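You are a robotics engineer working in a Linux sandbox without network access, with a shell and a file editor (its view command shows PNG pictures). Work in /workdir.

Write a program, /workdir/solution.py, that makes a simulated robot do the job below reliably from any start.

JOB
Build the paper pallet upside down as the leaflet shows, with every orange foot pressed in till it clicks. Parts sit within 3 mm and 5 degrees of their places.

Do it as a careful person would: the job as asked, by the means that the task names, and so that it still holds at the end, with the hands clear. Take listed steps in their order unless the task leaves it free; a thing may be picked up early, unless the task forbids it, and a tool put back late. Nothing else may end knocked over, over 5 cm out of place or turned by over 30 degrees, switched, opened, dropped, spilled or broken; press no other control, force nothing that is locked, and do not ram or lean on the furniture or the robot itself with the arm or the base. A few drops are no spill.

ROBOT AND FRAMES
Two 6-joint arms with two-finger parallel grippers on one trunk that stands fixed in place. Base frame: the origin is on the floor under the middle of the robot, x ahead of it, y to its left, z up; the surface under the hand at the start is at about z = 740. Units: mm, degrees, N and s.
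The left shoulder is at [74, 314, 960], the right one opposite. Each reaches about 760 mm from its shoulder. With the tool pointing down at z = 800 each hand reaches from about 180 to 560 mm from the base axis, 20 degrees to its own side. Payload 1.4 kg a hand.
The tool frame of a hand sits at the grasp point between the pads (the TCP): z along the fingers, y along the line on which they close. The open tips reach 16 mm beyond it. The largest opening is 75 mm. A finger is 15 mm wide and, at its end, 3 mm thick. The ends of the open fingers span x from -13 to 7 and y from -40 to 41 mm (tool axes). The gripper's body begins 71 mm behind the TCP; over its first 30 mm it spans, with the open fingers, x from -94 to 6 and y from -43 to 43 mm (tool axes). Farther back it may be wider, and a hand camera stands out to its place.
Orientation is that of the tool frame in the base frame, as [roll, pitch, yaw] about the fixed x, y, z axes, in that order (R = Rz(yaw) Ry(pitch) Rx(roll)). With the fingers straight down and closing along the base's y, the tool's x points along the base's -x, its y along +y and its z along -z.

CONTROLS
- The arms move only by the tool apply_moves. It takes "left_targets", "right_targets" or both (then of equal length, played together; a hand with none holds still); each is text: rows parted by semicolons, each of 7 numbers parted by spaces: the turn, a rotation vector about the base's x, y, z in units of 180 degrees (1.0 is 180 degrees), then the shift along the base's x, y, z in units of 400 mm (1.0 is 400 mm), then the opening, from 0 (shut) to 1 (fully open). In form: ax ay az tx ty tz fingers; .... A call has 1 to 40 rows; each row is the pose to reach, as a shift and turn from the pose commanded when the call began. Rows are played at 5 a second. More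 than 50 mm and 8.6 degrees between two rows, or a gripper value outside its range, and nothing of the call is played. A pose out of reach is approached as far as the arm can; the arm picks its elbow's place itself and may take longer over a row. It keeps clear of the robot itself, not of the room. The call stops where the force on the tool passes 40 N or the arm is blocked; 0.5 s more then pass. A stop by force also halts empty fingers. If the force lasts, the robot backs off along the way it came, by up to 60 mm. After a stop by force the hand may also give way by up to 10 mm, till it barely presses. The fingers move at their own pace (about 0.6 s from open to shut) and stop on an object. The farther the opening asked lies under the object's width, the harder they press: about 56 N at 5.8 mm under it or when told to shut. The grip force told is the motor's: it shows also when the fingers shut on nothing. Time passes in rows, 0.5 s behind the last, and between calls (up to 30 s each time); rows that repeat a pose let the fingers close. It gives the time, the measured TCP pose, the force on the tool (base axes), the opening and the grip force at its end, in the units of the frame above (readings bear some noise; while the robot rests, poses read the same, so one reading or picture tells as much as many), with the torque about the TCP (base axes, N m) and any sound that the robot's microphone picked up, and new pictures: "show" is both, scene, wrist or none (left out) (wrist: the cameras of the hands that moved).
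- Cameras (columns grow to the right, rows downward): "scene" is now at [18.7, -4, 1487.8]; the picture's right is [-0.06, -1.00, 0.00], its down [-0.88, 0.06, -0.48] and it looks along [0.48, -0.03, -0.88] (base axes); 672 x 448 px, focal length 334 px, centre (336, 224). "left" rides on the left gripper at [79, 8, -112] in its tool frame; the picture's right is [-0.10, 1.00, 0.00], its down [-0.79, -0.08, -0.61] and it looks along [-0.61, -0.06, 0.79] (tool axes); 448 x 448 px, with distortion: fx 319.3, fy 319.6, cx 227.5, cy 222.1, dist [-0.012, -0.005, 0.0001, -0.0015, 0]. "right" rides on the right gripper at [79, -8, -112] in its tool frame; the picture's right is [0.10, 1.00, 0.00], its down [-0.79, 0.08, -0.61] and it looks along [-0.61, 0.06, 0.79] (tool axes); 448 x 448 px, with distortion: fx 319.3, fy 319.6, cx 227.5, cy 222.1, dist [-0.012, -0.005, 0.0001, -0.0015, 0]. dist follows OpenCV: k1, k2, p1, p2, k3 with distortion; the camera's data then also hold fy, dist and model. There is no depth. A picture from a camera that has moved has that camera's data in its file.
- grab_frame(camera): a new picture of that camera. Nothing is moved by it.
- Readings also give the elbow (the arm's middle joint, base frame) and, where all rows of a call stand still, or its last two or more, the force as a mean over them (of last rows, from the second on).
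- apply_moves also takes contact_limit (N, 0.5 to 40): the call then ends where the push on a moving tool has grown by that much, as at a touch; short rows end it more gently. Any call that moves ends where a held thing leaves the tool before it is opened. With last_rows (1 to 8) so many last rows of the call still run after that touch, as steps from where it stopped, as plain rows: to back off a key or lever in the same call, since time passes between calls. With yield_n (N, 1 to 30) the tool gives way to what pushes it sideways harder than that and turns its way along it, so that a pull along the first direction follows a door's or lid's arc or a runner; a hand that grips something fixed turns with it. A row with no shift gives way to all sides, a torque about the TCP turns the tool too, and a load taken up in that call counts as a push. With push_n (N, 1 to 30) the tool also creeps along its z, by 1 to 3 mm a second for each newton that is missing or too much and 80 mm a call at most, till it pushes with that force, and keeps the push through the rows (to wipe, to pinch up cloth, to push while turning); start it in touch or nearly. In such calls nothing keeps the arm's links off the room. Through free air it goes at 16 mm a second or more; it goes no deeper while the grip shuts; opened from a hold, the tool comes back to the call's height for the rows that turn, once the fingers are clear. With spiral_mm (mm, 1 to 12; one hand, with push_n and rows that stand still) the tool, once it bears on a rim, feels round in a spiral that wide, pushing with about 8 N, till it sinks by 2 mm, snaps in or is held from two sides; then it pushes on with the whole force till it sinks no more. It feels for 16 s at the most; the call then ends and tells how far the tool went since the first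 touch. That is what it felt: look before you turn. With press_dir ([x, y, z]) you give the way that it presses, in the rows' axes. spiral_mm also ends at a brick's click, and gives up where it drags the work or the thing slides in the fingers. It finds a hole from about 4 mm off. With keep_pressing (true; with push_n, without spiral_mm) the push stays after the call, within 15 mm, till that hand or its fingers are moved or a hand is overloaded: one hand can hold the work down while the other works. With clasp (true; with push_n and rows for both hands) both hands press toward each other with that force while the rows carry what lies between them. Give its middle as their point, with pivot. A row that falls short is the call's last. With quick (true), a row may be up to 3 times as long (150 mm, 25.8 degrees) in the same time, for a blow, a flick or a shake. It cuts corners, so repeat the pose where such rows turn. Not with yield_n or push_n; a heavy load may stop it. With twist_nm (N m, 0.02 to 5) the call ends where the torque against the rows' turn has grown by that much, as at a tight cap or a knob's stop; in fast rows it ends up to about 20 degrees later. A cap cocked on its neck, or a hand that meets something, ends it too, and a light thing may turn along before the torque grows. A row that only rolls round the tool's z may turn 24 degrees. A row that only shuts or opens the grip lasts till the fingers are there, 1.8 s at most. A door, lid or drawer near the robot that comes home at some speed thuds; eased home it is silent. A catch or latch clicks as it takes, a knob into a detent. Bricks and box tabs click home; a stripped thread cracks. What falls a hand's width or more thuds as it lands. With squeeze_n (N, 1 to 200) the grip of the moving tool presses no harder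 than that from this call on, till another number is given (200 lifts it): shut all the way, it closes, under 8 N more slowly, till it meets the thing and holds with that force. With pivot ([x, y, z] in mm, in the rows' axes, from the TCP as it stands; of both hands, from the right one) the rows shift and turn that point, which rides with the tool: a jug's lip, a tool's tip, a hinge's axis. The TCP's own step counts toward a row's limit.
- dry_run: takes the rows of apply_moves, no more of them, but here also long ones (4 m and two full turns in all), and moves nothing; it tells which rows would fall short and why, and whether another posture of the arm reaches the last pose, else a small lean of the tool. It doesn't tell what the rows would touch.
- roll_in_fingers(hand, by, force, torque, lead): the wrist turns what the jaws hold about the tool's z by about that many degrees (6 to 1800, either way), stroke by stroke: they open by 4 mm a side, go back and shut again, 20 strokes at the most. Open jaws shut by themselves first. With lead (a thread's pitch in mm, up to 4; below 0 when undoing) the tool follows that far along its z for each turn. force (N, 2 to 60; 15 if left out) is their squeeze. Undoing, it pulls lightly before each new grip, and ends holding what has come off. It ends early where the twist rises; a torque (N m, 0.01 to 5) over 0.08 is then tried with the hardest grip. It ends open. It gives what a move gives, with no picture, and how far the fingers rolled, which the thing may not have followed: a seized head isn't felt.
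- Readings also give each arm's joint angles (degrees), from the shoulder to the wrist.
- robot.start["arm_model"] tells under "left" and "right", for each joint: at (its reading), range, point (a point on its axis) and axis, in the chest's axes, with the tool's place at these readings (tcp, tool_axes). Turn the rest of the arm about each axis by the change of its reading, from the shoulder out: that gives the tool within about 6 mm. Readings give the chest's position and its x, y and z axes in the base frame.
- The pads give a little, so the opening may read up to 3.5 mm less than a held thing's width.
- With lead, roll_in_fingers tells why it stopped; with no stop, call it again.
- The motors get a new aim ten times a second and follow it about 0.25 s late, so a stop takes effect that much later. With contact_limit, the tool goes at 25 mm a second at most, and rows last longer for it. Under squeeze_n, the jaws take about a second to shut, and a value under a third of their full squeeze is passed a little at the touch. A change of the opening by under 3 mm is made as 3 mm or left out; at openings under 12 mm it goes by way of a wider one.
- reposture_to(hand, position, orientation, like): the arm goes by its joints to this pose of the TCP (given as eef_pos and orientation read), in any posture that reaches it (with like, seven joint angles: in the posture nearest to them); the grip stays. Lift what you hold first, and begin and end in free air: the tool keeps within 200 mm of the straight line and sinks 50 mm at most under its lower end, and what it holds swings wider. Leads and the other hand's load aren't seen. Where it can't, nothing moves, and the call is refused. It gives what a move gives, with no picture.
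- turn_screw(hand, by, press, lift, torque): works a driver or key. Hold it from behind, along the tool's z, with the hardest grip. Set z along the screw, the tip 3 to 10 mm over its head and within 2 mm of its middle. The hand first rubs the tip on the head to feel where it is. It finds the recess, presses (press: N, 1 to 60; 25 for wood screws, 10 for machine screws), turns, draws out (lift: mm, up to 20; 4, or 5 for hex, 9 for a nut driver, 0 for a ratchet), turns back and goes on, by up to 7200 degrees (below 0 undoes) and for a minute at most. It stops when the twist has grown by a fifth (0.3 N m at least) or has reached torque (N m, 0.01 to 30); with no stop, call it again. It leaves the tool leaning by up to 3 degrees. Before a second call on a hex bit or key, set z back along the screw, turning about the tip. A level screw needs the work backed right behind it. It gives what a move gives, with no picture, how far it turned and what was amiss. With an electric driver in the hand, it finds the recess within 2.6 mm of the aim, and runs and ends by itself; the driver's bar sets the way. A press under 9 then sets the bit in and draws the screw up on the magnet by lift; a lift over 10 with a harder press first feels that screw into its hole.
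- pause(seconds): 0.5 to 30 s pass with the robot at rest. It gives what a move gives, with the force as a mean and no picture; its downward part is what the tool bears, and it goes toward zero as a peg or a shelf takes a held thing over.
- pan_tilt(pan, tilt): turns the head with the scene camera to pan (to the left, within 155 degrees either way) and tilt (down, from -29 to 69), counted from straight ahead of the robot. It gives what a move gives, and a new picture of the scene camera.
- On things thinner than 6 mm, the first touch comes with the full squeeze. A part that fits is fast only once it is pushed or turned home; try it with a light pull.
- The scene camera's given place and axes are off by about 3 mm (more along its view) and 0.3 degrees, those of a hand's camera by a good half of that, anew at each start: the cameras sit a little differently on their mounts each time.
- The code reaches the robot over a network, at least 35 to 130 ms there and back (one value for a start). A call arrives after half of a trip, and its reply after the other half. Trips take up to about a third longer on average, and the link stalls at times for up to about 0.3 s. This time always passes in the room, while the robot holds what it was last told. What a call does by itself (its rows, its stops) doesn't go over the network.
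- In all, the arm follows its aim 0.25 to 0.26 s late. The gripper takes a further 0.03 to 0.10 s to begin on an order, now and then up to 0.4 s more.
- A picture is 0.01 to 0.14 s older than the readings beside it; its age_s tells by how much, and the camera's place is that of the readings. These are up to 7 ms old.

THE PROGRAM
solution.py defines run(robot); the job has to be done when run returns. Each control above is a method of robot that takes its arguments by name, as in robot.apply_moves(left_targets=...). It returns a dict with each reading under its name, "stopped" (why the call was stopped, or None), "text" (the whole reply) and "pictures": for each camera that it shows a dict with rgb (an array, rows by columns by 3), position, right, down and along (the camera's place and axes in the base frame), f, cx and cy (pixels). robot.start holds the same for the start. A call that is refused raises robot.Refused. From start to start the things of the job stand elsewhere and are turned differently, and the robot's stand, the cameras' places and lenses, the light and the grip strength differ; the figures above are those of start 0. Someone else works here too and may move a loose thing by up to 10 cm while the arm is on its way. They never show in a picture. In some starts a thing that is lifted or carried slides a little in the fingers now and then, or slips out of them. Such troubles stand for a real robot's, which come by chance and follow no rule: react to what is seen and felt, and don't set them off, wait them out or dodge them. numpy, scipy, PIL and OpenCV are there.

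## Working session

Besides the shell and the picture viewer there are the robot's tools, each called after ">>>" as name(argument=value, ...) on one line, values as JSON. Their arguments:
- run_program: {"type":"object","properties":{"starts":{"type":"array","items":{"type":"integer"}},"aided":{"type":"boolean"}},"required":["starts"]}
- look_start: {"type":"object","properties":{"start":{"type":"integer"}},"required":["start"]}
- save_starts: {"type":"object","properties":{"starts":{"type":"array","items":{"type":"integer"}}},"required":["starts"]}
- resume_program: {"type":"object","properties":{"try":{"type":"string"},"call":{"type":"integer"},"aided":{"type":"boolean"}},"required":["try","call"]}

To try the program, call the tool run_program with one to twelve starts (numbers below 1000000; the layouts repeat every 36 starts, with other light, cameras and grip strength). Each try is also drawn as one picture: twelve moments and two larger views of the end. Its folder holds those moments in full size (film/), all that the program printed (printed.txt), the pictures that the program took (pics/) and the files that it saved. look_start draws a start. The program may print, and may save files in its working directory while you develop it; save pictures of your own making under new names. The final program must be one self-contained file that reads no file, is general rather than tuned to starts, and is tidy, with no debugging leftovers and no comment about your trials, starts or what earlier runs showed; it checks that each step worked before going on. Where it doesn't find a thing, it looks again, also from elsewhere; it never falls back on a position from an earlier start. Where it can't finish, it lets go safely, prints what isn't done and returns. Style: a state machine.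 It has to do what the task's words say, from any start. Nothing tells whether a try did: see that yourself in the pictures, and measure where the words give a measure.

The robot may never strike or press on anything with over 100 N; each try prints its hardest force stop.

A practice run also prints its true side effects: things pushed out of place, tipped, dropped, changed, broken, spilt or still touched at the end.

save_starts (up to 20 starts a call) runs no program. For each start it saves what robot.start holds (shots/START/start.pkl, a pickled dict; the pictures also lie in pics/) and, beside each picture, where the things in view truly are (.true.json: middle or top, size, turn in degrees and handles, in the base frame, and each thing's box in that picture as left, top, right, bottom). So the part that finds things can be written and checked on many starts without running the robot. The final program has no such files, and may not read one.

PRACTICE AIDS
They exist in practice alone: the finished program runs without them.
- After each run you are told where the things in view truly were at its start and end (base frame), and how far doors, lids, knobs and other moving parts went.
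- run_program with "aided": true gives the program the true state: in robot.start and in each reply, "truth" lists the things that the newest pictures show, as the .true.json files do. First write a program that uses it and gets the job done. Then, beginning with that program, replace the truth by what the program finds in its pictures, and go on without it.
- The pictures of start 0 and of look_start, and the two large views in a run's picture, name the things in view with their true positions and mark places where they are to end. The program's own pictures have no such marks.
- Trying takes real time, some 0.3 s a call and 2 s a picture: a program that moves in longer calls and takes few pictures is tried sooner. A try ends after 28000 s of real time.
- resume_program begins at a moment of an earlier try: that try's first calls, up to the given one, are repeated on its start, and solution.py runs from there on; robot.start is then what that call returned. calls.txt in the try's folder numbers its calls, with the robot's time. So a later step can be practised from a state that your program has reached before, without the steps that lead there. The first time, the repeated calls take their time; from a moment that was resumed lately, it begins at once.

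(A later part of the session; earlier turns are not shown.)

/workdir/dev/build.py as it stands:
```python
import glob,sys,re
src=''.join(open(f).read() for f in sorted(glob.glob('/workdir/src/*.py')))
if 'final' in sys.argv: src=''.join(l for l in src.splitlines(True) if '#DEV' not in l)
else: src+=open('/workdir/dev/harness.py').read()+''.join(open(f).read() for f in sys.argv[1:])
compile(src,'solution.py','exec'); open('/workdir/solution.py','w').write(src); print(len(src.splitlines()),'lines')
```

```bash
cd /workdir && for r in runs/072* runs/073* runs/074*; do echo == $r; ls $r | head; tail -n 60 $r/log.txt 2>/dev/null | cut -c1-170; done | head -220
```

```text
== runs/072_start416
calls.txt
film
film.png
log.txt
notes.pkl
pics
printed.txt
solution.py
states.pkl
55 == check
56    look d9/9 c5/7 r24/28 r5/7 f23/23 f22/23 [-0.1  0.8 -2.1  0.1  0.2  0.1]
56       fit 0.96 [23.] [-0.2  0.1  0.2  0.   0.   0. ]
56       truth [443.0, -83.0, 793.0] tilt 0 mine-truth [ 2.7 -2.9 -1.8] my tilt 0.0 deck [333.0, -87.0] -88.0
56 == survey
58 deck 0.9639627794406351 0.8181818181818182
58    world [333.0, -87.0, 750.0] -88.0 [-2.7  1.7] missing [0, 0, 0] bad [('core', [220.0, -90.0, 780.0], ([229.0, -250.0, 780.0], 0)), ('core', [214.0, 70.0, 780.0], ([
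58 == plan
58 == press
60    look d48/50 c0/0 c1/2 r97/97 r36/36 f16/16 f30/31 f16/16 [ 0.   1.   0.4  0.1 -0.2  0.2]
60    foot match 0.9678456591639871 foot
62    approach [0.  0.6 0.1]
64    CALL apply_moves {} {'heard': 'snap'}
64    force 12 [-0.5 -0.5 20. ] [-8.4 -3.4 -2.7]
66 PRESSED [ 226.6 -249.4  791. ] True True ['snap']
66 == press
68    look d30/30 c0/0 c1/2 r87/87 r30/30 f35/36 f19/19 f14/14 [ 0.6 -0.2 -1.2 -0.4 -0.   0.1]
68    foot match 0.9722222222222222 foot
70    approach [ 0.2 -0.6 -0.1]
72    force 12 [ 1.3  1.2 15.7] [-5.1 -5.9 -2.7]
73    CALL apply_moves {} {'heard': 'snap'}
73    force 16 [-0.6 -0.3 21.3] [-5.  -5.6 -2.9]
75 PRESSED [220.3 -89.5 791. ] True True ['snap', 'snap']
75 == press
78    look d45/45 c1/1 r29/31 r66/82 f24/24 f9/9 f33/34 [ 0.1  1.6 -1.4 -0.3  0.2  0.5]
78    foot match 0.9713467048710602 foot
80    approach [ 0.7  4.3 -2.1]
82    again [ 0.2  1.  -0.9]
84    force 12 [ 1.3 -1.  15.7] [-3.9  3.5 -0.9]
85    force 16 [ 0.5 -1.7 18.2] [-4.1  3.7 -1.3]
86    CALL apply_moves {} {'heard': 'snap'}
86    force 20 [ 0.6 -0.4 22. ] [-4.3  3.6 -1.6]
88 PRESSED [214.1  70.3 791. ] True True ['snap', 'snap', 'snap']
88 == press
91    look d18/18 c1/1 r37/37 r19/19 f30/31 f10/10 [ 0.1  2.4  1.1  0.  -0.   0.4]
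91    foot match 0.9678456591639871 foot
93    approach [-0.8  0.9 -1. ]
95    CALL apply_moves {} {'heard': 'snap'}
95    force 12 [ 0.2 -0.4 17.6] [-6.4 -2.2 -1.9]
97 PRESSED [ 446.4 -240.8  791. ] True True ['snap', 'snap', 'snap', 'snap']
97 == press
100    look d22/22 c0/1 r31/36 r34/40 f37/37 f34/34 [-0.8 -2.   0.5 -0.3  0.2 -0. ]
100    foot match 0.972972972972973 foot
102    approach [-0.6  0.7 -0.8]
104    CALL apply_moves {} {'heard': 'snap'}
104    force 12 [ 1.6 -1.6 16.3] [-5.9  3.2 -2.1]
106 PRESSED [433.9  78.9 791. ] True True ['snap', 'snap', 'snap', 'snap', 'snap']
106 == press
109    look d20/20 c1/2 r38/38 r28/28 f13/13 f28/29 [-0.3  1.5 -1.2 -0.1  0.1  0.2]
109    foot match 0.9655172413793104 foot
111    approach [-1.4 -0.5 -2.2]
113    force 12 [ 1.  -0.7 14.2] [-5.  -3.4 -1.5]
114    CALL apply_moves {} {'heard': 'snap'}
114    force 16 [-0.7  0.4 18.6] [-4.8 -3.1 -3.3]
116 PRESSED [440.2 -81.  791. ] True True ['snap', 'snap', 'snap', 'snap', 'snap', 'snap']
116 == press
116 == finish
118 deck 0.8315250064018755 0.8
118    world [333.0, -87.0, 750.0] -88.0 [-2.7  1.7] missing [0, 0, 0] bad [('core', [220.0, -90.0, 780.0], ([229.0, -250.0, 780.0], 0)), ('core', [214.0, 70.0, 780.0], (
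118 == report
== runs/073_start414
calls.txt
film
film.png
log.txt
notes.pkl
pics
printed.txt
solution.py
states.pkl
102       fit 1.0 [20.] [-0.   0.1  0.1  0.   0.   0. ]
102       truth [600.0, -82.0, 793.0] tilt 0 mine-truth [ 2.4 -1.7 -1.9] my tilt 0.0 deck [490.0, -86.0] -88.0
102 == survey
104 deck 2.080839678867221 0.9333333333333333
104    world [490.0, -86.0, 750.0] -88.0 [-3.1 -3. ] missing [0, 0, 0] bad [('core', [377.0, -92.0, 780.0], ([385.0, -250.0, 780.0], 0)), ('core', [371.0, 68.0, 780.0], (
104 == plan
104 == press
106    look d53/54 c1/1 r53/53 r53/65 f15/21 f12/12 f5/5 [-2.1  1.5 -0.7 -0.1 -0.   0.3]
106    foot match 0.7370892018779344 foot
108    approach [ 0.6 -2.2 -0.8]
110    CALL apply_moves {} {'heard': 'snap'}
110    force 12 [ 1.8  1.1 18.2] [-8.   1.2  0.4]
112 PRESSED [ 382.  -252.4  791. ] True True ['snap']
112 == press
114    look d28/31 c1/1 r59/80 r27/38 f19/20 f36/36 f24/24 [-1.3 -0.9 -2.  -0.3  0.3  0.2]
114    foot match 0.9417475728155339 foot
116    approach [-0.5  0.2 -0.7]
118    CALL apply_moves {} {'heard': 'snap'}
118    force 12 [ 1.2  2.1 16.8] [-4.9 -3.7 -0.1]
120 PRESSED [376.9 -92.5 791. ] True True ['snap', 'snap']
120 == press
123    look d85/88 c2/2 r35/35 r67/97 f11/13 f24/24 f37/37 [ 0.3  0.  -1.9  0.   0.1 -0.1]
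123    foot match 1.0 foot
125    approach [ 0.4  4.6 -3.8]
127    again [-0.2  1.8  0.9]
129    force 12 [-1.1  1.4 15.8] [-3.9  0.6 -1.2]
130    CALL apply_moves {} {'heard': 'snap'}
130    force 16 [-1.3  1.9 21.5] [-3.7  1.2 -1.6]
132 PRESSED [371.8  67.5 791. ] True True ['snap', 'snap', 'snap']
132 == press
135    look d17/17 c1/1 r32/38 r9/14 f33/36 f10/10 [-1.   3.6 -1.1  0.4  0.5  0.3]
135    foot match 0.9166666666666666 foot
137    approach [ 0.6 -0.5  0.4]
139    force 12 [ 1.9 -0.3 17.3] [-6.3 -0.3 -1.6]
140    CALL apply_moves {} {'heard': 'snap'}
140    force 16 [ 1.   1.1 20.8] [-7.8 -0.9 -3.7]
142 PRESSED [ 601.9 -245.4  791. ] True True ['snap', 'snap', 'snap', 'snap']
142 == press
145    look d18/19 c4/4 r23/27 r23/29 f34/36 f14/24 [-0.5 -2.5 -2.  -0.1  0.2 -0.1]
145    foot match 0.9166666666666666 foot
147    approach [ 0.6  1.9 -1.9]
149    force 12 [-1.5  1.6 14.5] [-6.7  0.7 -0.1]
150    force 16 [-1.9  1.  18.4] [-4.8  0.1 -0.9]
151    CALL apply_moves {} {'heard': 'snap'}
151    force 20 [-3.4  2.3 22.2] [-5.9  0.7 -2.8]
153 PRESSED [591.7  74.5 791. ] True True ['snap', 'snap', 'snap', 'snap', 'snap']
153 == press
156    look d20/20 c2/2 r25/30 r16/21 f24/24 f35/36 [-1.6  2.1 -2.2  0.1  0.2  0.3]
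156    foot match 0.9722222222222222 foot
158    approach [-1.8 -0.3  0.4]
160    force 12 [ 2.1  0.5 16.3] [-2.6 -1.2 -2.8]
161    force 16 [-5.  -1.6 16.7] [-3.3 -1.8 -5.1]
162    CALL apply_moves {} {'heard': 'snap'}
162    force 20 [-5.  -2.1 21.4] [-3.9 -2.  -6.2]
164 PRESSED [596.8 -85.5 791. ] True True ['snap', 'snap', 'snap', 'snap', 'snap', 'snap']
164 == press
164 == finish
166 deck 0.8071286632250292 0.9333333333333333
166    world [490.0, -86.0, 750.0] -88.0 [-3.1 -3. ] missing [0, 0, 0] bad [('core', [376.0, -92.0, 780.0], ([386.0, -250.0, 780.0], 0)), ('core', [371.0, 68.0, 780.0], (
166 == report
== runs/074_start415
calls.txt
film
film.png
log.txt
notes.pkl
pics
printed.txt
solution.py
states.pkl
60 == survey
62 deck 1.6340352100601194 0.9886363636363636
62    world [472.0, -93.0, 750.0] -88.0 [-0.  -0.8] missing [0, 0, 0] bad [('core', [362.0, -97.0, 780.0], ([367.0, -256.0, 780.0], 0)), ('core', [358.0, 63.0, 780.0], ([
62 == plan
62 == press
64    look d52/53 c0/1 r54/54 r64/64 f24/25 f11/11 f9/10 [-1.3  1.2 -0.6  0.   0.1  0.1]
64    foot match 0.9612403100775194 foot
66    approach [ 0.4  0.2 -0.7]
68    force 12 [ 0.9 -0.5 17.2] [-8.5 -1.6 -1.1]
69    CALL apply_moves {} {'heard': 'snap'}
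69    force 16 [ 1.1 -0.3 20.1] [-8.5 -1.4 -1.4]
71 PRESSED [ 366.  -256.5  791. ] True True ['snap']
71 == press
73    look d32/32 c1/2 r84/87 r40/40 f37/37 f30/30 f23/23 [-1.1 -1.8 -1.8 -0.4  0.4  0.1]
73    foot match 1.0 foot
75    approach [-0.  -0.5 -0.9]
77    force 12 [ 2.2  1.4 17.5] [-7.1 -4.3 -1.1]
78    CALL apply_moves {} {'heard': 'snap'}
78    force 16 [ 1.1  1.8 21.3] [-6.8 -4.1 -1.6]
80 PRESSED [362.  -96.6 791. ] True True ['snap', 'snap']
80 == press
83    look d84/85 c0/2 r30/31 r91/97 f31/31 f12/12 f35/35 [-0.   0.3 -0.2 -0.2  0.1 -0.1]
83    foot match 1.0 foot
85    approach [-0.4  4.3 -1.4]
87    again [-2.6  1.4 -1.8]
89    force 12 [ 0.1  1.  12.5] [-1.2  1.2 -2.5]
90    CALL apply_moves {} {'heard': 'snap'}
90    force 16 [ 1.  -0.9 20.1] [-0.9  0.7 -2.8]
92 PRESSED [357.9  63.3 791. ] True True ['snap', 'snap', 'snap']
92 == press
95    look d18/18 c1/1 r36/36 r16/17 f33/37 f12/12 [0.7 2.8 0.1 0.3 0.1 0.2]
95    foot match 0.918918918918919 foot
97    approach [-1.3  0.8 -3.3]
99    again [0.6 0.7 3.3]
101    force 12 [-2.  -1.6 15.3] [-5.9 -1.3 -2.5]
102    CALL apply_moves {} {'heard': 'snap'}
102    force 16 [-0.1  0.  19.6] [-6.4 -1.6 -3.9]
104 PRESSED [ 586. -251.  791.] True True ['snap', 'snap', 'snap', 'snap']
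104 == press
106    look d21/21 c2/2 r30/31 r21/21 f18/18 f36/36 [-0.1  0.4 -0.8 -0.2  0.1  0.2]
106    foot match 1.0 foot
108    approach [ 0.3  1.3 -1.4]
110    force 12 [ 1.7  0.8 16.5] [-6.9 -4.3 -1.7]
111    force 16 [-1.5 -2.  18.9] [-7.2 -4.4 -3.1]
112    CALL apply_moves {} {'heard': 'snap'}
112    force 20 [-3.1 -2.1 22.5] [-7.8 -4.6 -5.2]
114 PRESSED [581.9 -91.  791. ] True True ['snap', 'snap', 'snap', 'snap', 'snap']
114 == press
117    look d21/21 c1/2 r23/28 r31/34 f27/27 f17/17 [ 0.2 -2.4  0.2 -0.2 -0.1 -0.2]
117    foot match 0.9891304347826086 foot
119    approach [0.  0.5 1.8]
121    force 12 [-3.   1.1 15.3] [-6.3  2.7 -3.2]
122    CALL apply_moves {} {'heard': 'snap'}
122    force 16 [-4.7  1.2 19.1] [-8.3  2.8 -5.6]
124 PRESSED [577.9  68.9 791. ] True True ['snap', 'snap', 'snap', 'snap', 'snap', 'snap']
124 == press
124 == finish
126 deck 0.20079219131150694 0.9887640449438202
126    world [472.0, -93.0, 750.0] -88.0 [-0.  -0.8] missing [0, 0, 0] bad [('core', [366.0, -256.0, 780.0], ([586.0, -249.0, 780.0], 0)), ('core', [362.0, -97.0, 780.0],
126 == report
```

```bash
cd /workdir && python dev/build.py final && cp solution.py /tmp/final.py && python dev/lint.py; awk 'length>120' solution.py | wc -l; wc -l solution.py; grep -n -i "DEV\|truth\|open(\|pickle\|start [0-9]\|trial" solution.py; sed -n 1,430p solution.py
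```

```text
2570 lines
unused ['_core_edges', '_deck_edges', '_foot_edges', '_runner_edges']
undefined top x
undefined top y
undefined top side
undefined top angle
undefined top lean
undefined top short
undefined top along
undefined top grasp
undefined top width
undefined top skew
undefined top sense
undefined top bite
undefined top high
undefined top yaw
undefined top roll
0
2570 solution.py
1356:    def trial(self, part, failed):
2255:            level = slot.trial(part, tries)
2261:            level, grip = slot.trial(part, tries), inverse(self.hold @ entry.end)
"""Builds the paper pallet upside down: six cores into the deck, three runners onto them, six feet pressed in.

The scene camera finds the parts; the hands' cameras follow them and show where the soft arms truly are.
The work is done by the state machine Job at the end of this file:

    prepare -> survey -> calibrate -> plan
    plan -> sight -> take -> seat -> check -> survey     puts a part in its place
    plan -> sight -> take -> set_down -> survey          hands a part over, or brings it where it is easy to take
    plan -> (sight ->) rake or pull -> survey            draws a far part, or the deck, a little nearer
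    plan -> search -> plan                               looks again from elsewhere for what is missing
    plan -> press -> finish -> report                    presses the feet till they click, and looks the work over
    any mishap -> recover (-> set_aside) -> survey       and after too many: give_up -> press
"""

import itertools
import math
from contextlib import suppress

import cv2
import numpy as np
from scipy.spatial.transform import Rotation

UP = np.array([0.0, 0.0, 1.0])


# ---------------------------------------------------------------- geometry
# Poses are 4 x 4 matrices; lengths are in mm and angles in degrees.

def unit(v):
    v = np.asarray(v, float)
    return v / np.maximum(np.linalg.norm(v, axis=-1, keepdims=True), 1e-9)


def rot_x(a):
    c, s = math.cos(math.radians(a)), math.sin(math.radians(a))
    return np.array([[1.0, 0, 0], [0, c, -s], [0, s, c]])


def rot_y(a):
    c, s = math.cos(math.radians(a)), math.sin(math.radians(a))
    return np.array([[c, 0, s], [0, 1.0, 0], [-s, 0, c]])


def rot_z(a):
    c, s = math.cos(math.radians(a)), math.sin(math.radians(a))
    return np.array([[c, -s, 0], [s, c, 0], [0, 0, 1.0]])


def rot(vector):
    return cv2.Rodrigues(np.radians(np.asarray(vector, float)))[0]


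def turn_of(matrix):
    return Rotation.from_matrix(matrix[:3, :3]).as_rotvec(degrees=True)


def pose(place=(0, 0, 0), turn=None):
    out = np.eye(4)
    out[:3, 3] = place
    if turn is not None:
        out[:3, :3] = turn
    return out


def inverse(T):
    return pose(-T[:3, :3].T @ T[:3, 3], T[:3, :3].T)


def carry(T, points):
    return np.asarray(points, float) @ T[:3, :3].T + T[:3, 3]


def shifted(T, by):
    out = np.array(T)
    out[..., :3, 3] += by
    return out


def raised(T, by):
    return shifted(T, by * UP)


def nudged(T, twist):
    """T shifted and turned about its origin, both in the outer frame's axes."""
    return pose(T[:3, 3] + twist[:3], rot(twist[3:]) @ T[:3, :3])


def twist_between(start, end):
    return np.r_[end[:3, 3] - start[:3, 3], turn_of(end[:3, :3] @ start[:3, :3].T)]


def angle_between(a, b):
    return math.degrees(math.acos(min(1.0, max(-1.0, float(unit(a) @ unit(b))))))


def heading(v):
    return math.degrees(math.atan2(v[1], v[0]))


def swing(a, b):
    """The least turn that takes direction a to direction b."""
    return rot(unit(np.cross(a, b)) * angle_between(a, b))


# -------------------------------------------------------------- kinematics

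SIDES = {"left": 1, "right": -1}
JOINT_LOW = np.array([-148.0, -88, 2, -88, 2, -118])
JOINT_HIGH = np.array([173.0, 118, 175, 88, 178, 118])
SHOULDER_OUT, UPPER_ARM, FOREARM, WRIST = 20.0, 264.0, np.array([-60.0, 0, 245]), 73.75
TCP_FROM_WRIST = np.array([44.0, 0, 166.57])
FOREARM_LENGTH = float(np.linalg.norm(FOREARM))
FOREARM_BEND = math.degrees(math.atan2(-FOREARM[0], FOREARM[2]))
LONGEST_REACH = UPPER_ARM + FOREARM_LENGTH - 1.8


def arm_base(side):
    return np.array([60.0, 300.0 * SIDES[side], 960.0])


def arm_chain(side, q):
    """The tool's pose and the places of shoulder, elbow and both wrist joints."""
    sign = SIDES[side]
    plane = rot_z(-sign * q[0])
    shoulder = arm_base(side) + plane[:, 0] * SHOULDER_OUT
    elbow = shoulder + plane @ rot_y(q[1])[:, 2] * UPPER_ARM
    pitch = elbow + plane @ rot_y(q[1] + q[2]) @ FOREARM
    turn = plane @ rot_y(q[1] + q[2] + q[3])
    wrist = pitch + turn[:, 2] * WRIST
    turn = turn @ rot_x(-sign * (q[4] - 90)) @ rot_z(-sign * q[5])
    return pose(wrist + turn @ TCP_FROM_WRIST, turn), np.array([shoulder, elbow, pitch, wrist])


def forward(side, q):
    return arm_chain(side, q)[0]


def arm_plane(side, T):
    """For tool poses: the arm's azimuth, the wrist's pitch, and how far out and up the forearm's end lies."""
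    R = T[..., :3, :3]
    wrist = T[..., :3, 3] - R @ TCP_FROM_WRIST - arm_base(side)
    azimuth = np.arctan2(wrist[..., 1], wrist[..., 0])
    pitch = np.arctan2(R[..., 0, 2] * np.cos(azimuth) + R[..., 1, 2] * np.sin(azimuth), R[..., 2, 2]) % (2 * np.pi)
    out = np.hypot(wrist[..., 0], wrist[..., 1]) - SHOULDER_OUT - WRIST * np.sin(pitch)
    return azimuth, pitch, out, wrist[..., 2] - WRIST * np.cos(pitch)


def backward(side, T):
    """Joint angles, elbow up, for a tool pose or a stack of them; beyond reach the arm falls short."""
    sign = SIDES[side]
    azimuth, pitch, out, up = arm_plane(side, T)
    across = T[..., 1, :3] * np.cos(azimuth)[..., None] - T[..., 0, :3] * np.sin(azimuth)[..., None]
    span = np.clip(np.hypot(out, up), 50, LONGEST_REACH)
    elbow = np.arccos((span ** 2 - UPPER_ARM ** 2 - FOREARM_LENGTH ** 2) / (2 * UPPER_ARM * FOREARM_LENGTH))
    corner = np.arctan2(FOREARM_LENGTH * np.sin(elbow), UPPER_ARM + FOREARM_LENGTH * np.cos(elbow))
    shoulder = np.arctan2(out, up) - corner
    elbow = elbow + math.radians(FOREARM_BEND)
    return np.degrees(np.stack([-sign * azimuth, shoulder, elbow, pitch - shoulder - elbow,
                                np.pi / 2 + sign * np.arcsin(np.clip(across[..., 2], -1, 1)),
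                                -sign * np.arctan2(across[..., 0], across[..., 1])], axis=-1))


def joint_room(q):
    """Degrees left to the nearest joint stop."""
    return np.minimum(q - JOINT_LOW, JOINT_HIGH - q).min(axis=-1)


# --------------------------------------------------------------------- arm

class Calibration:
    """Kalman filter on how the true tool pose differs from the one that is read.

    State: joint offsets (6), passing joint errors (6), base shift and tilt (6),
    tool shift and turn (6), sag of shoulder, elbow and wrist (3) and more or less backlash (6).
    """

    PASSING = slice(6, 12)
    SPREAD = np.r_[1, 1.5, 2, 2, 2, 3, [0.18] * 6, 6, 6, 3, 0.3, 0.3, 0.01, 2, 2, 2, 0.3, 0.3, 0.01, 1, 1, 0.7,
                   [0.08] * 6]
    BACKLASH = np.array([0.17, 0.07, 0.07, 0.09, 0.09, 0.09])

    def __init__(self, side):
        self.side = side
        self.x = np.zeros(len(self.SPREAD))
        self.P = np.diag(self.SPREAD ** 2)

    @property
    def backlash(self):
        return np.maximum(self.BACKLASH + self.x[27:], 0)

    def _joint_errors(self, q, way, x):
        sag = np.sin(np.radians(np.cumsum(q[1:4]) - [0, FOREARM_BEND, 0]))
        return x[:6] + x[self.PASSING] - (self.BACKLASH + x[27:]) * way + np.r_[0, x[24:27] * sag, 0, 0]

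    def _frames(self, x):
        base = pose(arm_base(self.side))
        return nudged(base, x[12:18]) @ inverse(base), nudged(np.eye(4), x[18:24])

    def tool(self, q, way=0, x=None):
        """True tool pose at the readings q, reached with the joints moving that way."""
        x = self.x if x is None else x
        base, tool = self._frames(x)
        return base @ forward(self.side, q + self._joint_errors(q, way, x)) @ tool

    def nominal(self, T):
        base, tool = self._frames(self.x)
        return inverse(base) @ T @ inverse(tool)

    def slack(self, T):
        """How much farther the arm may stretch at true tool poses; it sways if read as far straighter than it is."""
        true, read = (np.hypot(*arm_plane(self.side, at)[2:]) for at in (T, self.nominal(T)))
        return LONGEST_REACH - np.maximum(true, read + np.maximum(np.maximum(read - true, 0) ** 2 / 34 - 1.8, 0))

    def overreach(self, T):
        """The shifts by which true tool poses lie beyond reach."""
        azimuth, _, out, up = arm_plane(self.side, T)
        way = unit(np.stack([out * np.cos(azimuth), out * np.sin(azimuth), up], axis=-1))
        return way * np.maximum(-self.slack(T), 0)[..., None]

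    def joints(self, T):
        """The readings at which the tool truly has the pose T (or a stack of poses), or comes nearest to it."""
        true = backward(self.side, self.nominal(shifted(T, -self.overreach(T))))
        sag = np.sin(np.radians(np.cumsum(true[..., 1:4], axis=-1) - [0, FOREARM_BEND, 0]))
        q = true - self.x[:6] - self.x[self.PASSING]
        q[..., 1:4] -= self.x[24:27] * sag
        return q

    def travelled(self, by):
        keep = np.ones(len(self.x))
        keep[self.PASSING] = np.exp(-np.abs(by).max() / 40 - np.minimum(np.abs(by), 1) * 0.1)
        self.x *= keep
        self.P = self.P * np.outer(keep, keep) + np.diag((1 - keep ** 2) * self.SPREAD ** 2)

    def distrust(self):
        """Allows for a larger error of the joints where the arm stands now."""
        self.P[self.PASSING, self.PASSING] += np.eye(6) * 0.6 ** 2

    def _slope(self, q, way):
        here = self.tool(q, way)
        steps = np.eye(len(self.x)) * 0.01
        return np.array([twist_between(here, self.tool(q, way, self.x + s)) for s in steps]).T / 0.01

    def doubt(self, q, way):
        slope = self._slope(q, way)
        return slope @ self.P @ slope.T

    def learn(self, q, way, seen, doubt_after):
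        """Takes in a tool pose and its covariance that were fitted from the present doubt."""
        slope = self._slope(q, way)
        before = slope @ self.P @ slope.T
        gain = self.P @ slope.T @ np.linalg.inv(before)
        for _ in range(3):
            self.x = self.x + gain @ twist_between(self.tool(q, way), seen)
        self.P = self.P - gain @ (before - doubt_after) @ gain.T


class Mishap(Exception):
    """A step did not go as meant."""


class Link:
    """The robot's controls, with the last readings and all that was heard."""

    def __init__(self, robot):
        self.robot, self.reply, self.sounds, self.arms = robot, robot.start, [], []

    def call(self, name, **arguments):
        reply = getattr(self.robot, name)(**arguments)
        if reply.get("heard"):
            self.sounds.append(str(reply["heard"]))
        if "left_eef_pos" in reply:
            self.reply = reply
            for arm in self.arms:
                arm.refresh()
        return reply

    @property
    def clicks(self):
        return sum(sound.count("snap") for sound in self.sounds)

    def view(self, camera):
        return View(self.call("grab_frame", camera=camera)["pictures"][camera])


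class Arm:
    """Moves one arm by true tool poses, leading each joint by what its friction holds back."""

    STIFFNESS = np.array([80.0, 80, 80, 10, 10, 10])

    def __init__(self, link, side):
        self.link, self.side = link, side
        self.calibration = Calibration(side)
        self.q = self._read_joints()
        self.aim, self.aim_known = self.q.copy(), True
        self.way = np.zeros(6)
        self.bias = np.array([0, -0.2, -0.1, -0.1, 0, 0])
        self.drag = np.array([0.45, 1.2, 0.8, 0.8, 0.65, 0.6])
        self.opening, self.failed_poses = 75.0, []
        link.arms.append(self)

    def _read_joints(self):
        return np.delete(np.array(self.link.reply[self.side + "_joint angles"], float), 2)

    def refresh(self):
        """Takes the joints from the pose reading, which is finer than the joint readings."""
        read = self._read_joints()
        fine = backward(self.side, self.read_pose())
        q = np.clip(fine, read - 0.06, read + 0.06) if np.all(np.abs(fine - read) < 1) else read
        self.calibration.travelled(np.where(np.abs(q - self.q) > 0.1, q - self.q, 0))
        self.way = np.clip(self.way + (q - self.q) / 0.2, -1, 1)
        self.q = q

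    def read_pose(self):
        reply = self.link.reply
        turn = Rotation.from_euler("xyz", reply[self.side + "_orientation"], degrees=True)
        return pose(reply[self.side + "_eef_pos"], turn.as_matrix())

    @property
    def tool(self):
        return self.calibration.tool(self.q, self.way)

    @property
    def width(self):
        return self.link.reply[self.side + "_width"]

    @property
    def force(self):
        return np.array(self.link.reply[self.side + "_force"])

    def _rows_between(self, last, aim):
        count = 1
        while True:
            rows = [last + (aim - last) * k / count for k in range(count + 1)]
            poses = [forward(self.side, row) for row in rows]
            steps = np.array([twist_between(a, b) for a, b in zip(poses, poses[1:])])
            shift, turn = (np.linalg.norm(part, axis=1).max() for part in (steps[:, :3], steps[:, 3:]))
            excess = max(shift / 48, turn / 8.4, np.abs(aim - last).max() / count / 10)
            if excess <= 1:
                return rows[1:]
            count = max(count + 1, int(count * excess))

    def play(self, aims, **options):
        """Plays joint aims as rows."""
        rows = [row for last, aim in zip([self.aim] + list(aims), aims) for row in self._rows_between(last, aim)]
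        for first in range(0, len(rows), 40):
            batch, origin = rows[first:first + 40], forward(self.side, self.aim)
            steps = [twist_between(origin, forward(self.side, aim)) for aim in batch]
            numbers = [(*step[3:] / 180, *step[:3] / 400, self.opening / 75) for step in steps]
            text = "; ".join(" ".join("%.5f" % number for number in row) for row in numbers)
            reply = self.link.call("apply_moves", **{self.side + "_targets": text}, **options)
            self.aim = batch[-1]
            short = any("out of reach" in key for key in reply)
            if reply["stopped"] or short:
                self.aim, self.aim_known = self.q + self.bias, False
            if reply["stopped"] or short and np.abs(steps).max() > 0.01:
                raise Mishap("the %s arm stopped: %s" % (self.side, reply["stopped"] or "out of reach"))

    def lead(self, q):
        """How far each joint's aim has to run ahead of it; the shoulder rubs harder the more it bears."""
        out = np.linalg.norm(arm_chain(self.side, q)[1][3, :2] - arm_base(self.side)[:2])
        return self.drag * [1, max(out, 230) / 340, 1, 1, 1, 1]

    def follow(self, path, rest=1, free=True):
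        """Leads the joints through these angles; in free air it learns from where they come to rest."""
        play = self.calibration.backlash
        aims, last, way, run = [], self.q - play * self.way, self.way * 0.6, np.zeros(6)
        for q in path:
            moving = np.abs(q - last) > 0.08
            run = np.where(moving, np.where(run * (q - last) > 0, run, 0) + q - last, run)
            way, last = np.where(moving, np.sign(q - last), way), np.where(moving, q, last)
            aims.append(np.clip(last + self.bias + way * (self.lead(q) + play), JOINT_LOW + 0.3, JOINT_HIGH - 0.3))
        self.play(aims + aims[-1:] * rest)
        self.way = np.where(np.abs(run) > 0.35, np.sign(run), self.way)
        if free and self.aim_known:
            miss = np.where(np.abs(way) == 1, np.clip(last + way * play - self.q, -1, 1), 0)
            self.bias += 0.3 * miss
            self.drag = np.clip(self.drag + 0.08 * way * miss, 0.2, 1.8)
        elif free:
            self.aim, self.aim_known = self.q + self.bias + way * self.lead(self.q), True

    def line(self, start, goal, step):
        """Joint angles along the straight way between two tool poses."""
        twist = twist_between(start, goal)
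        count = int(max(np.linalg.norm(twist[:3]), 4 * np.linalg.norm(twist[3:])) / step) + 1
        return list(self.calibration.joints(np.array([nudged(start, twist * k / count) for k in range(1, count + 1)])))

    def glide(self, goal, step=12.0, free=True):
        self.follow(self.line(self.tool, goal, step), free=free)

    def descend(self, goal, height):
        """Comes down to a pose from this height, each time in the same way, so that its miss repeats."""
        top = raised(goal, height)
        rise = self.line(self.tool, raised(self.tool, max(0.0, top[2, 3] - self.tool[2, 3])), 12)
        way_down = self.line(top, goal, 3.5)
        start = self.calibration.joints(top)
        still = np.abs(way_down[-1] - start) < 0.4
        aside = start - 0.8 * still * np.where(way_down[-1] - start < -0.05, -1, 1)
        self.follow(rise + [aside, aside, start] + way_down, free=False)

    def bearing(self, force):
        """The change of the joints' aims that makes the tool bear down, slantwise where that spares the weak wrist."""
        here = forward(self.side, self.q)[:3, 3]
        moved = np.array([forward(self.side, self.q + step)[:3, 3] for step in np.eye(6) * 0.01])
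        levers = (moved - here) / math.radians(0.01)
        down, out = (np.degrees(force * levers @ way / 1000 / self.STIFFNESS)
                     for way in (-UP, unit((here - arm_base(self.side)) * [1, 1, 0])))
        change = down + out * np.clip((np.clip(down[3], -5, 5) - down[3]) / out[3], -0.3, 0.3)
        return np.r_[change[:3], np.clip(change[3:], -6, 6)]

    def bear_along(self, poses, forces):
        """Leads the tool slowly through these poses, bearing down with these forces as it reaches them."""
        path, push = [], self.bearing(1.0)
        for start, goal, first, last in zip([self.tool] + poses, poses, [0] + forces, forces):
            line = self.line(start, goal, 3.5)
            line += line[-1:] * (2 * (first != last and len(line) < 3))
            path += [q + push * force for q, force in zip(line, np.linspace(first, last, len(line) + 1)[1:])]
        self.follow(path, free=False)

    def grip(self, opening, rows=4, **options):
        self.opening = opening
        self.play([self.aim] * rows, **options)


# ------------------------------------------------------------------- parts
# Each part's frame lies in its middle. Solids are (half sizes, centre height, round).

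TABLE = 740.0
CORE_RADIUS, CORE_BORE, CORE_HALF = 22.0, 18.0, 30.0
SHAFT_RADIUS, FLANGE_RADIUS, FOOT_HALF, FLANGE_UNDER = 16.8, 24.0, 41.0, 29.0
DECK_HALF, RUNNER_HALF = np.array([200.0, 150, 10]), np.array([150.0, 29, 8])
```

```bash
cd /workdir && timeout 500 python dev/smoke.py runs/021_start9 140 2>&1 | tail -15 | cut -c1-200
```

```text
Trouble: a core is not where it was
Trouble: a core is not where it was
Trouble: a core is not where it was
Trouble: a core is not where it was
Trouble: a core lies otherwise than planned
Trouble: a core is not where it was
Trouble: a core is not where it was
Trouble: a core is not where it was
Trouble: a core is not where it was
Trouble: a core is not where it was
Trouble: a core is not where it was
Trouble: a core is not where it was
replayed
```

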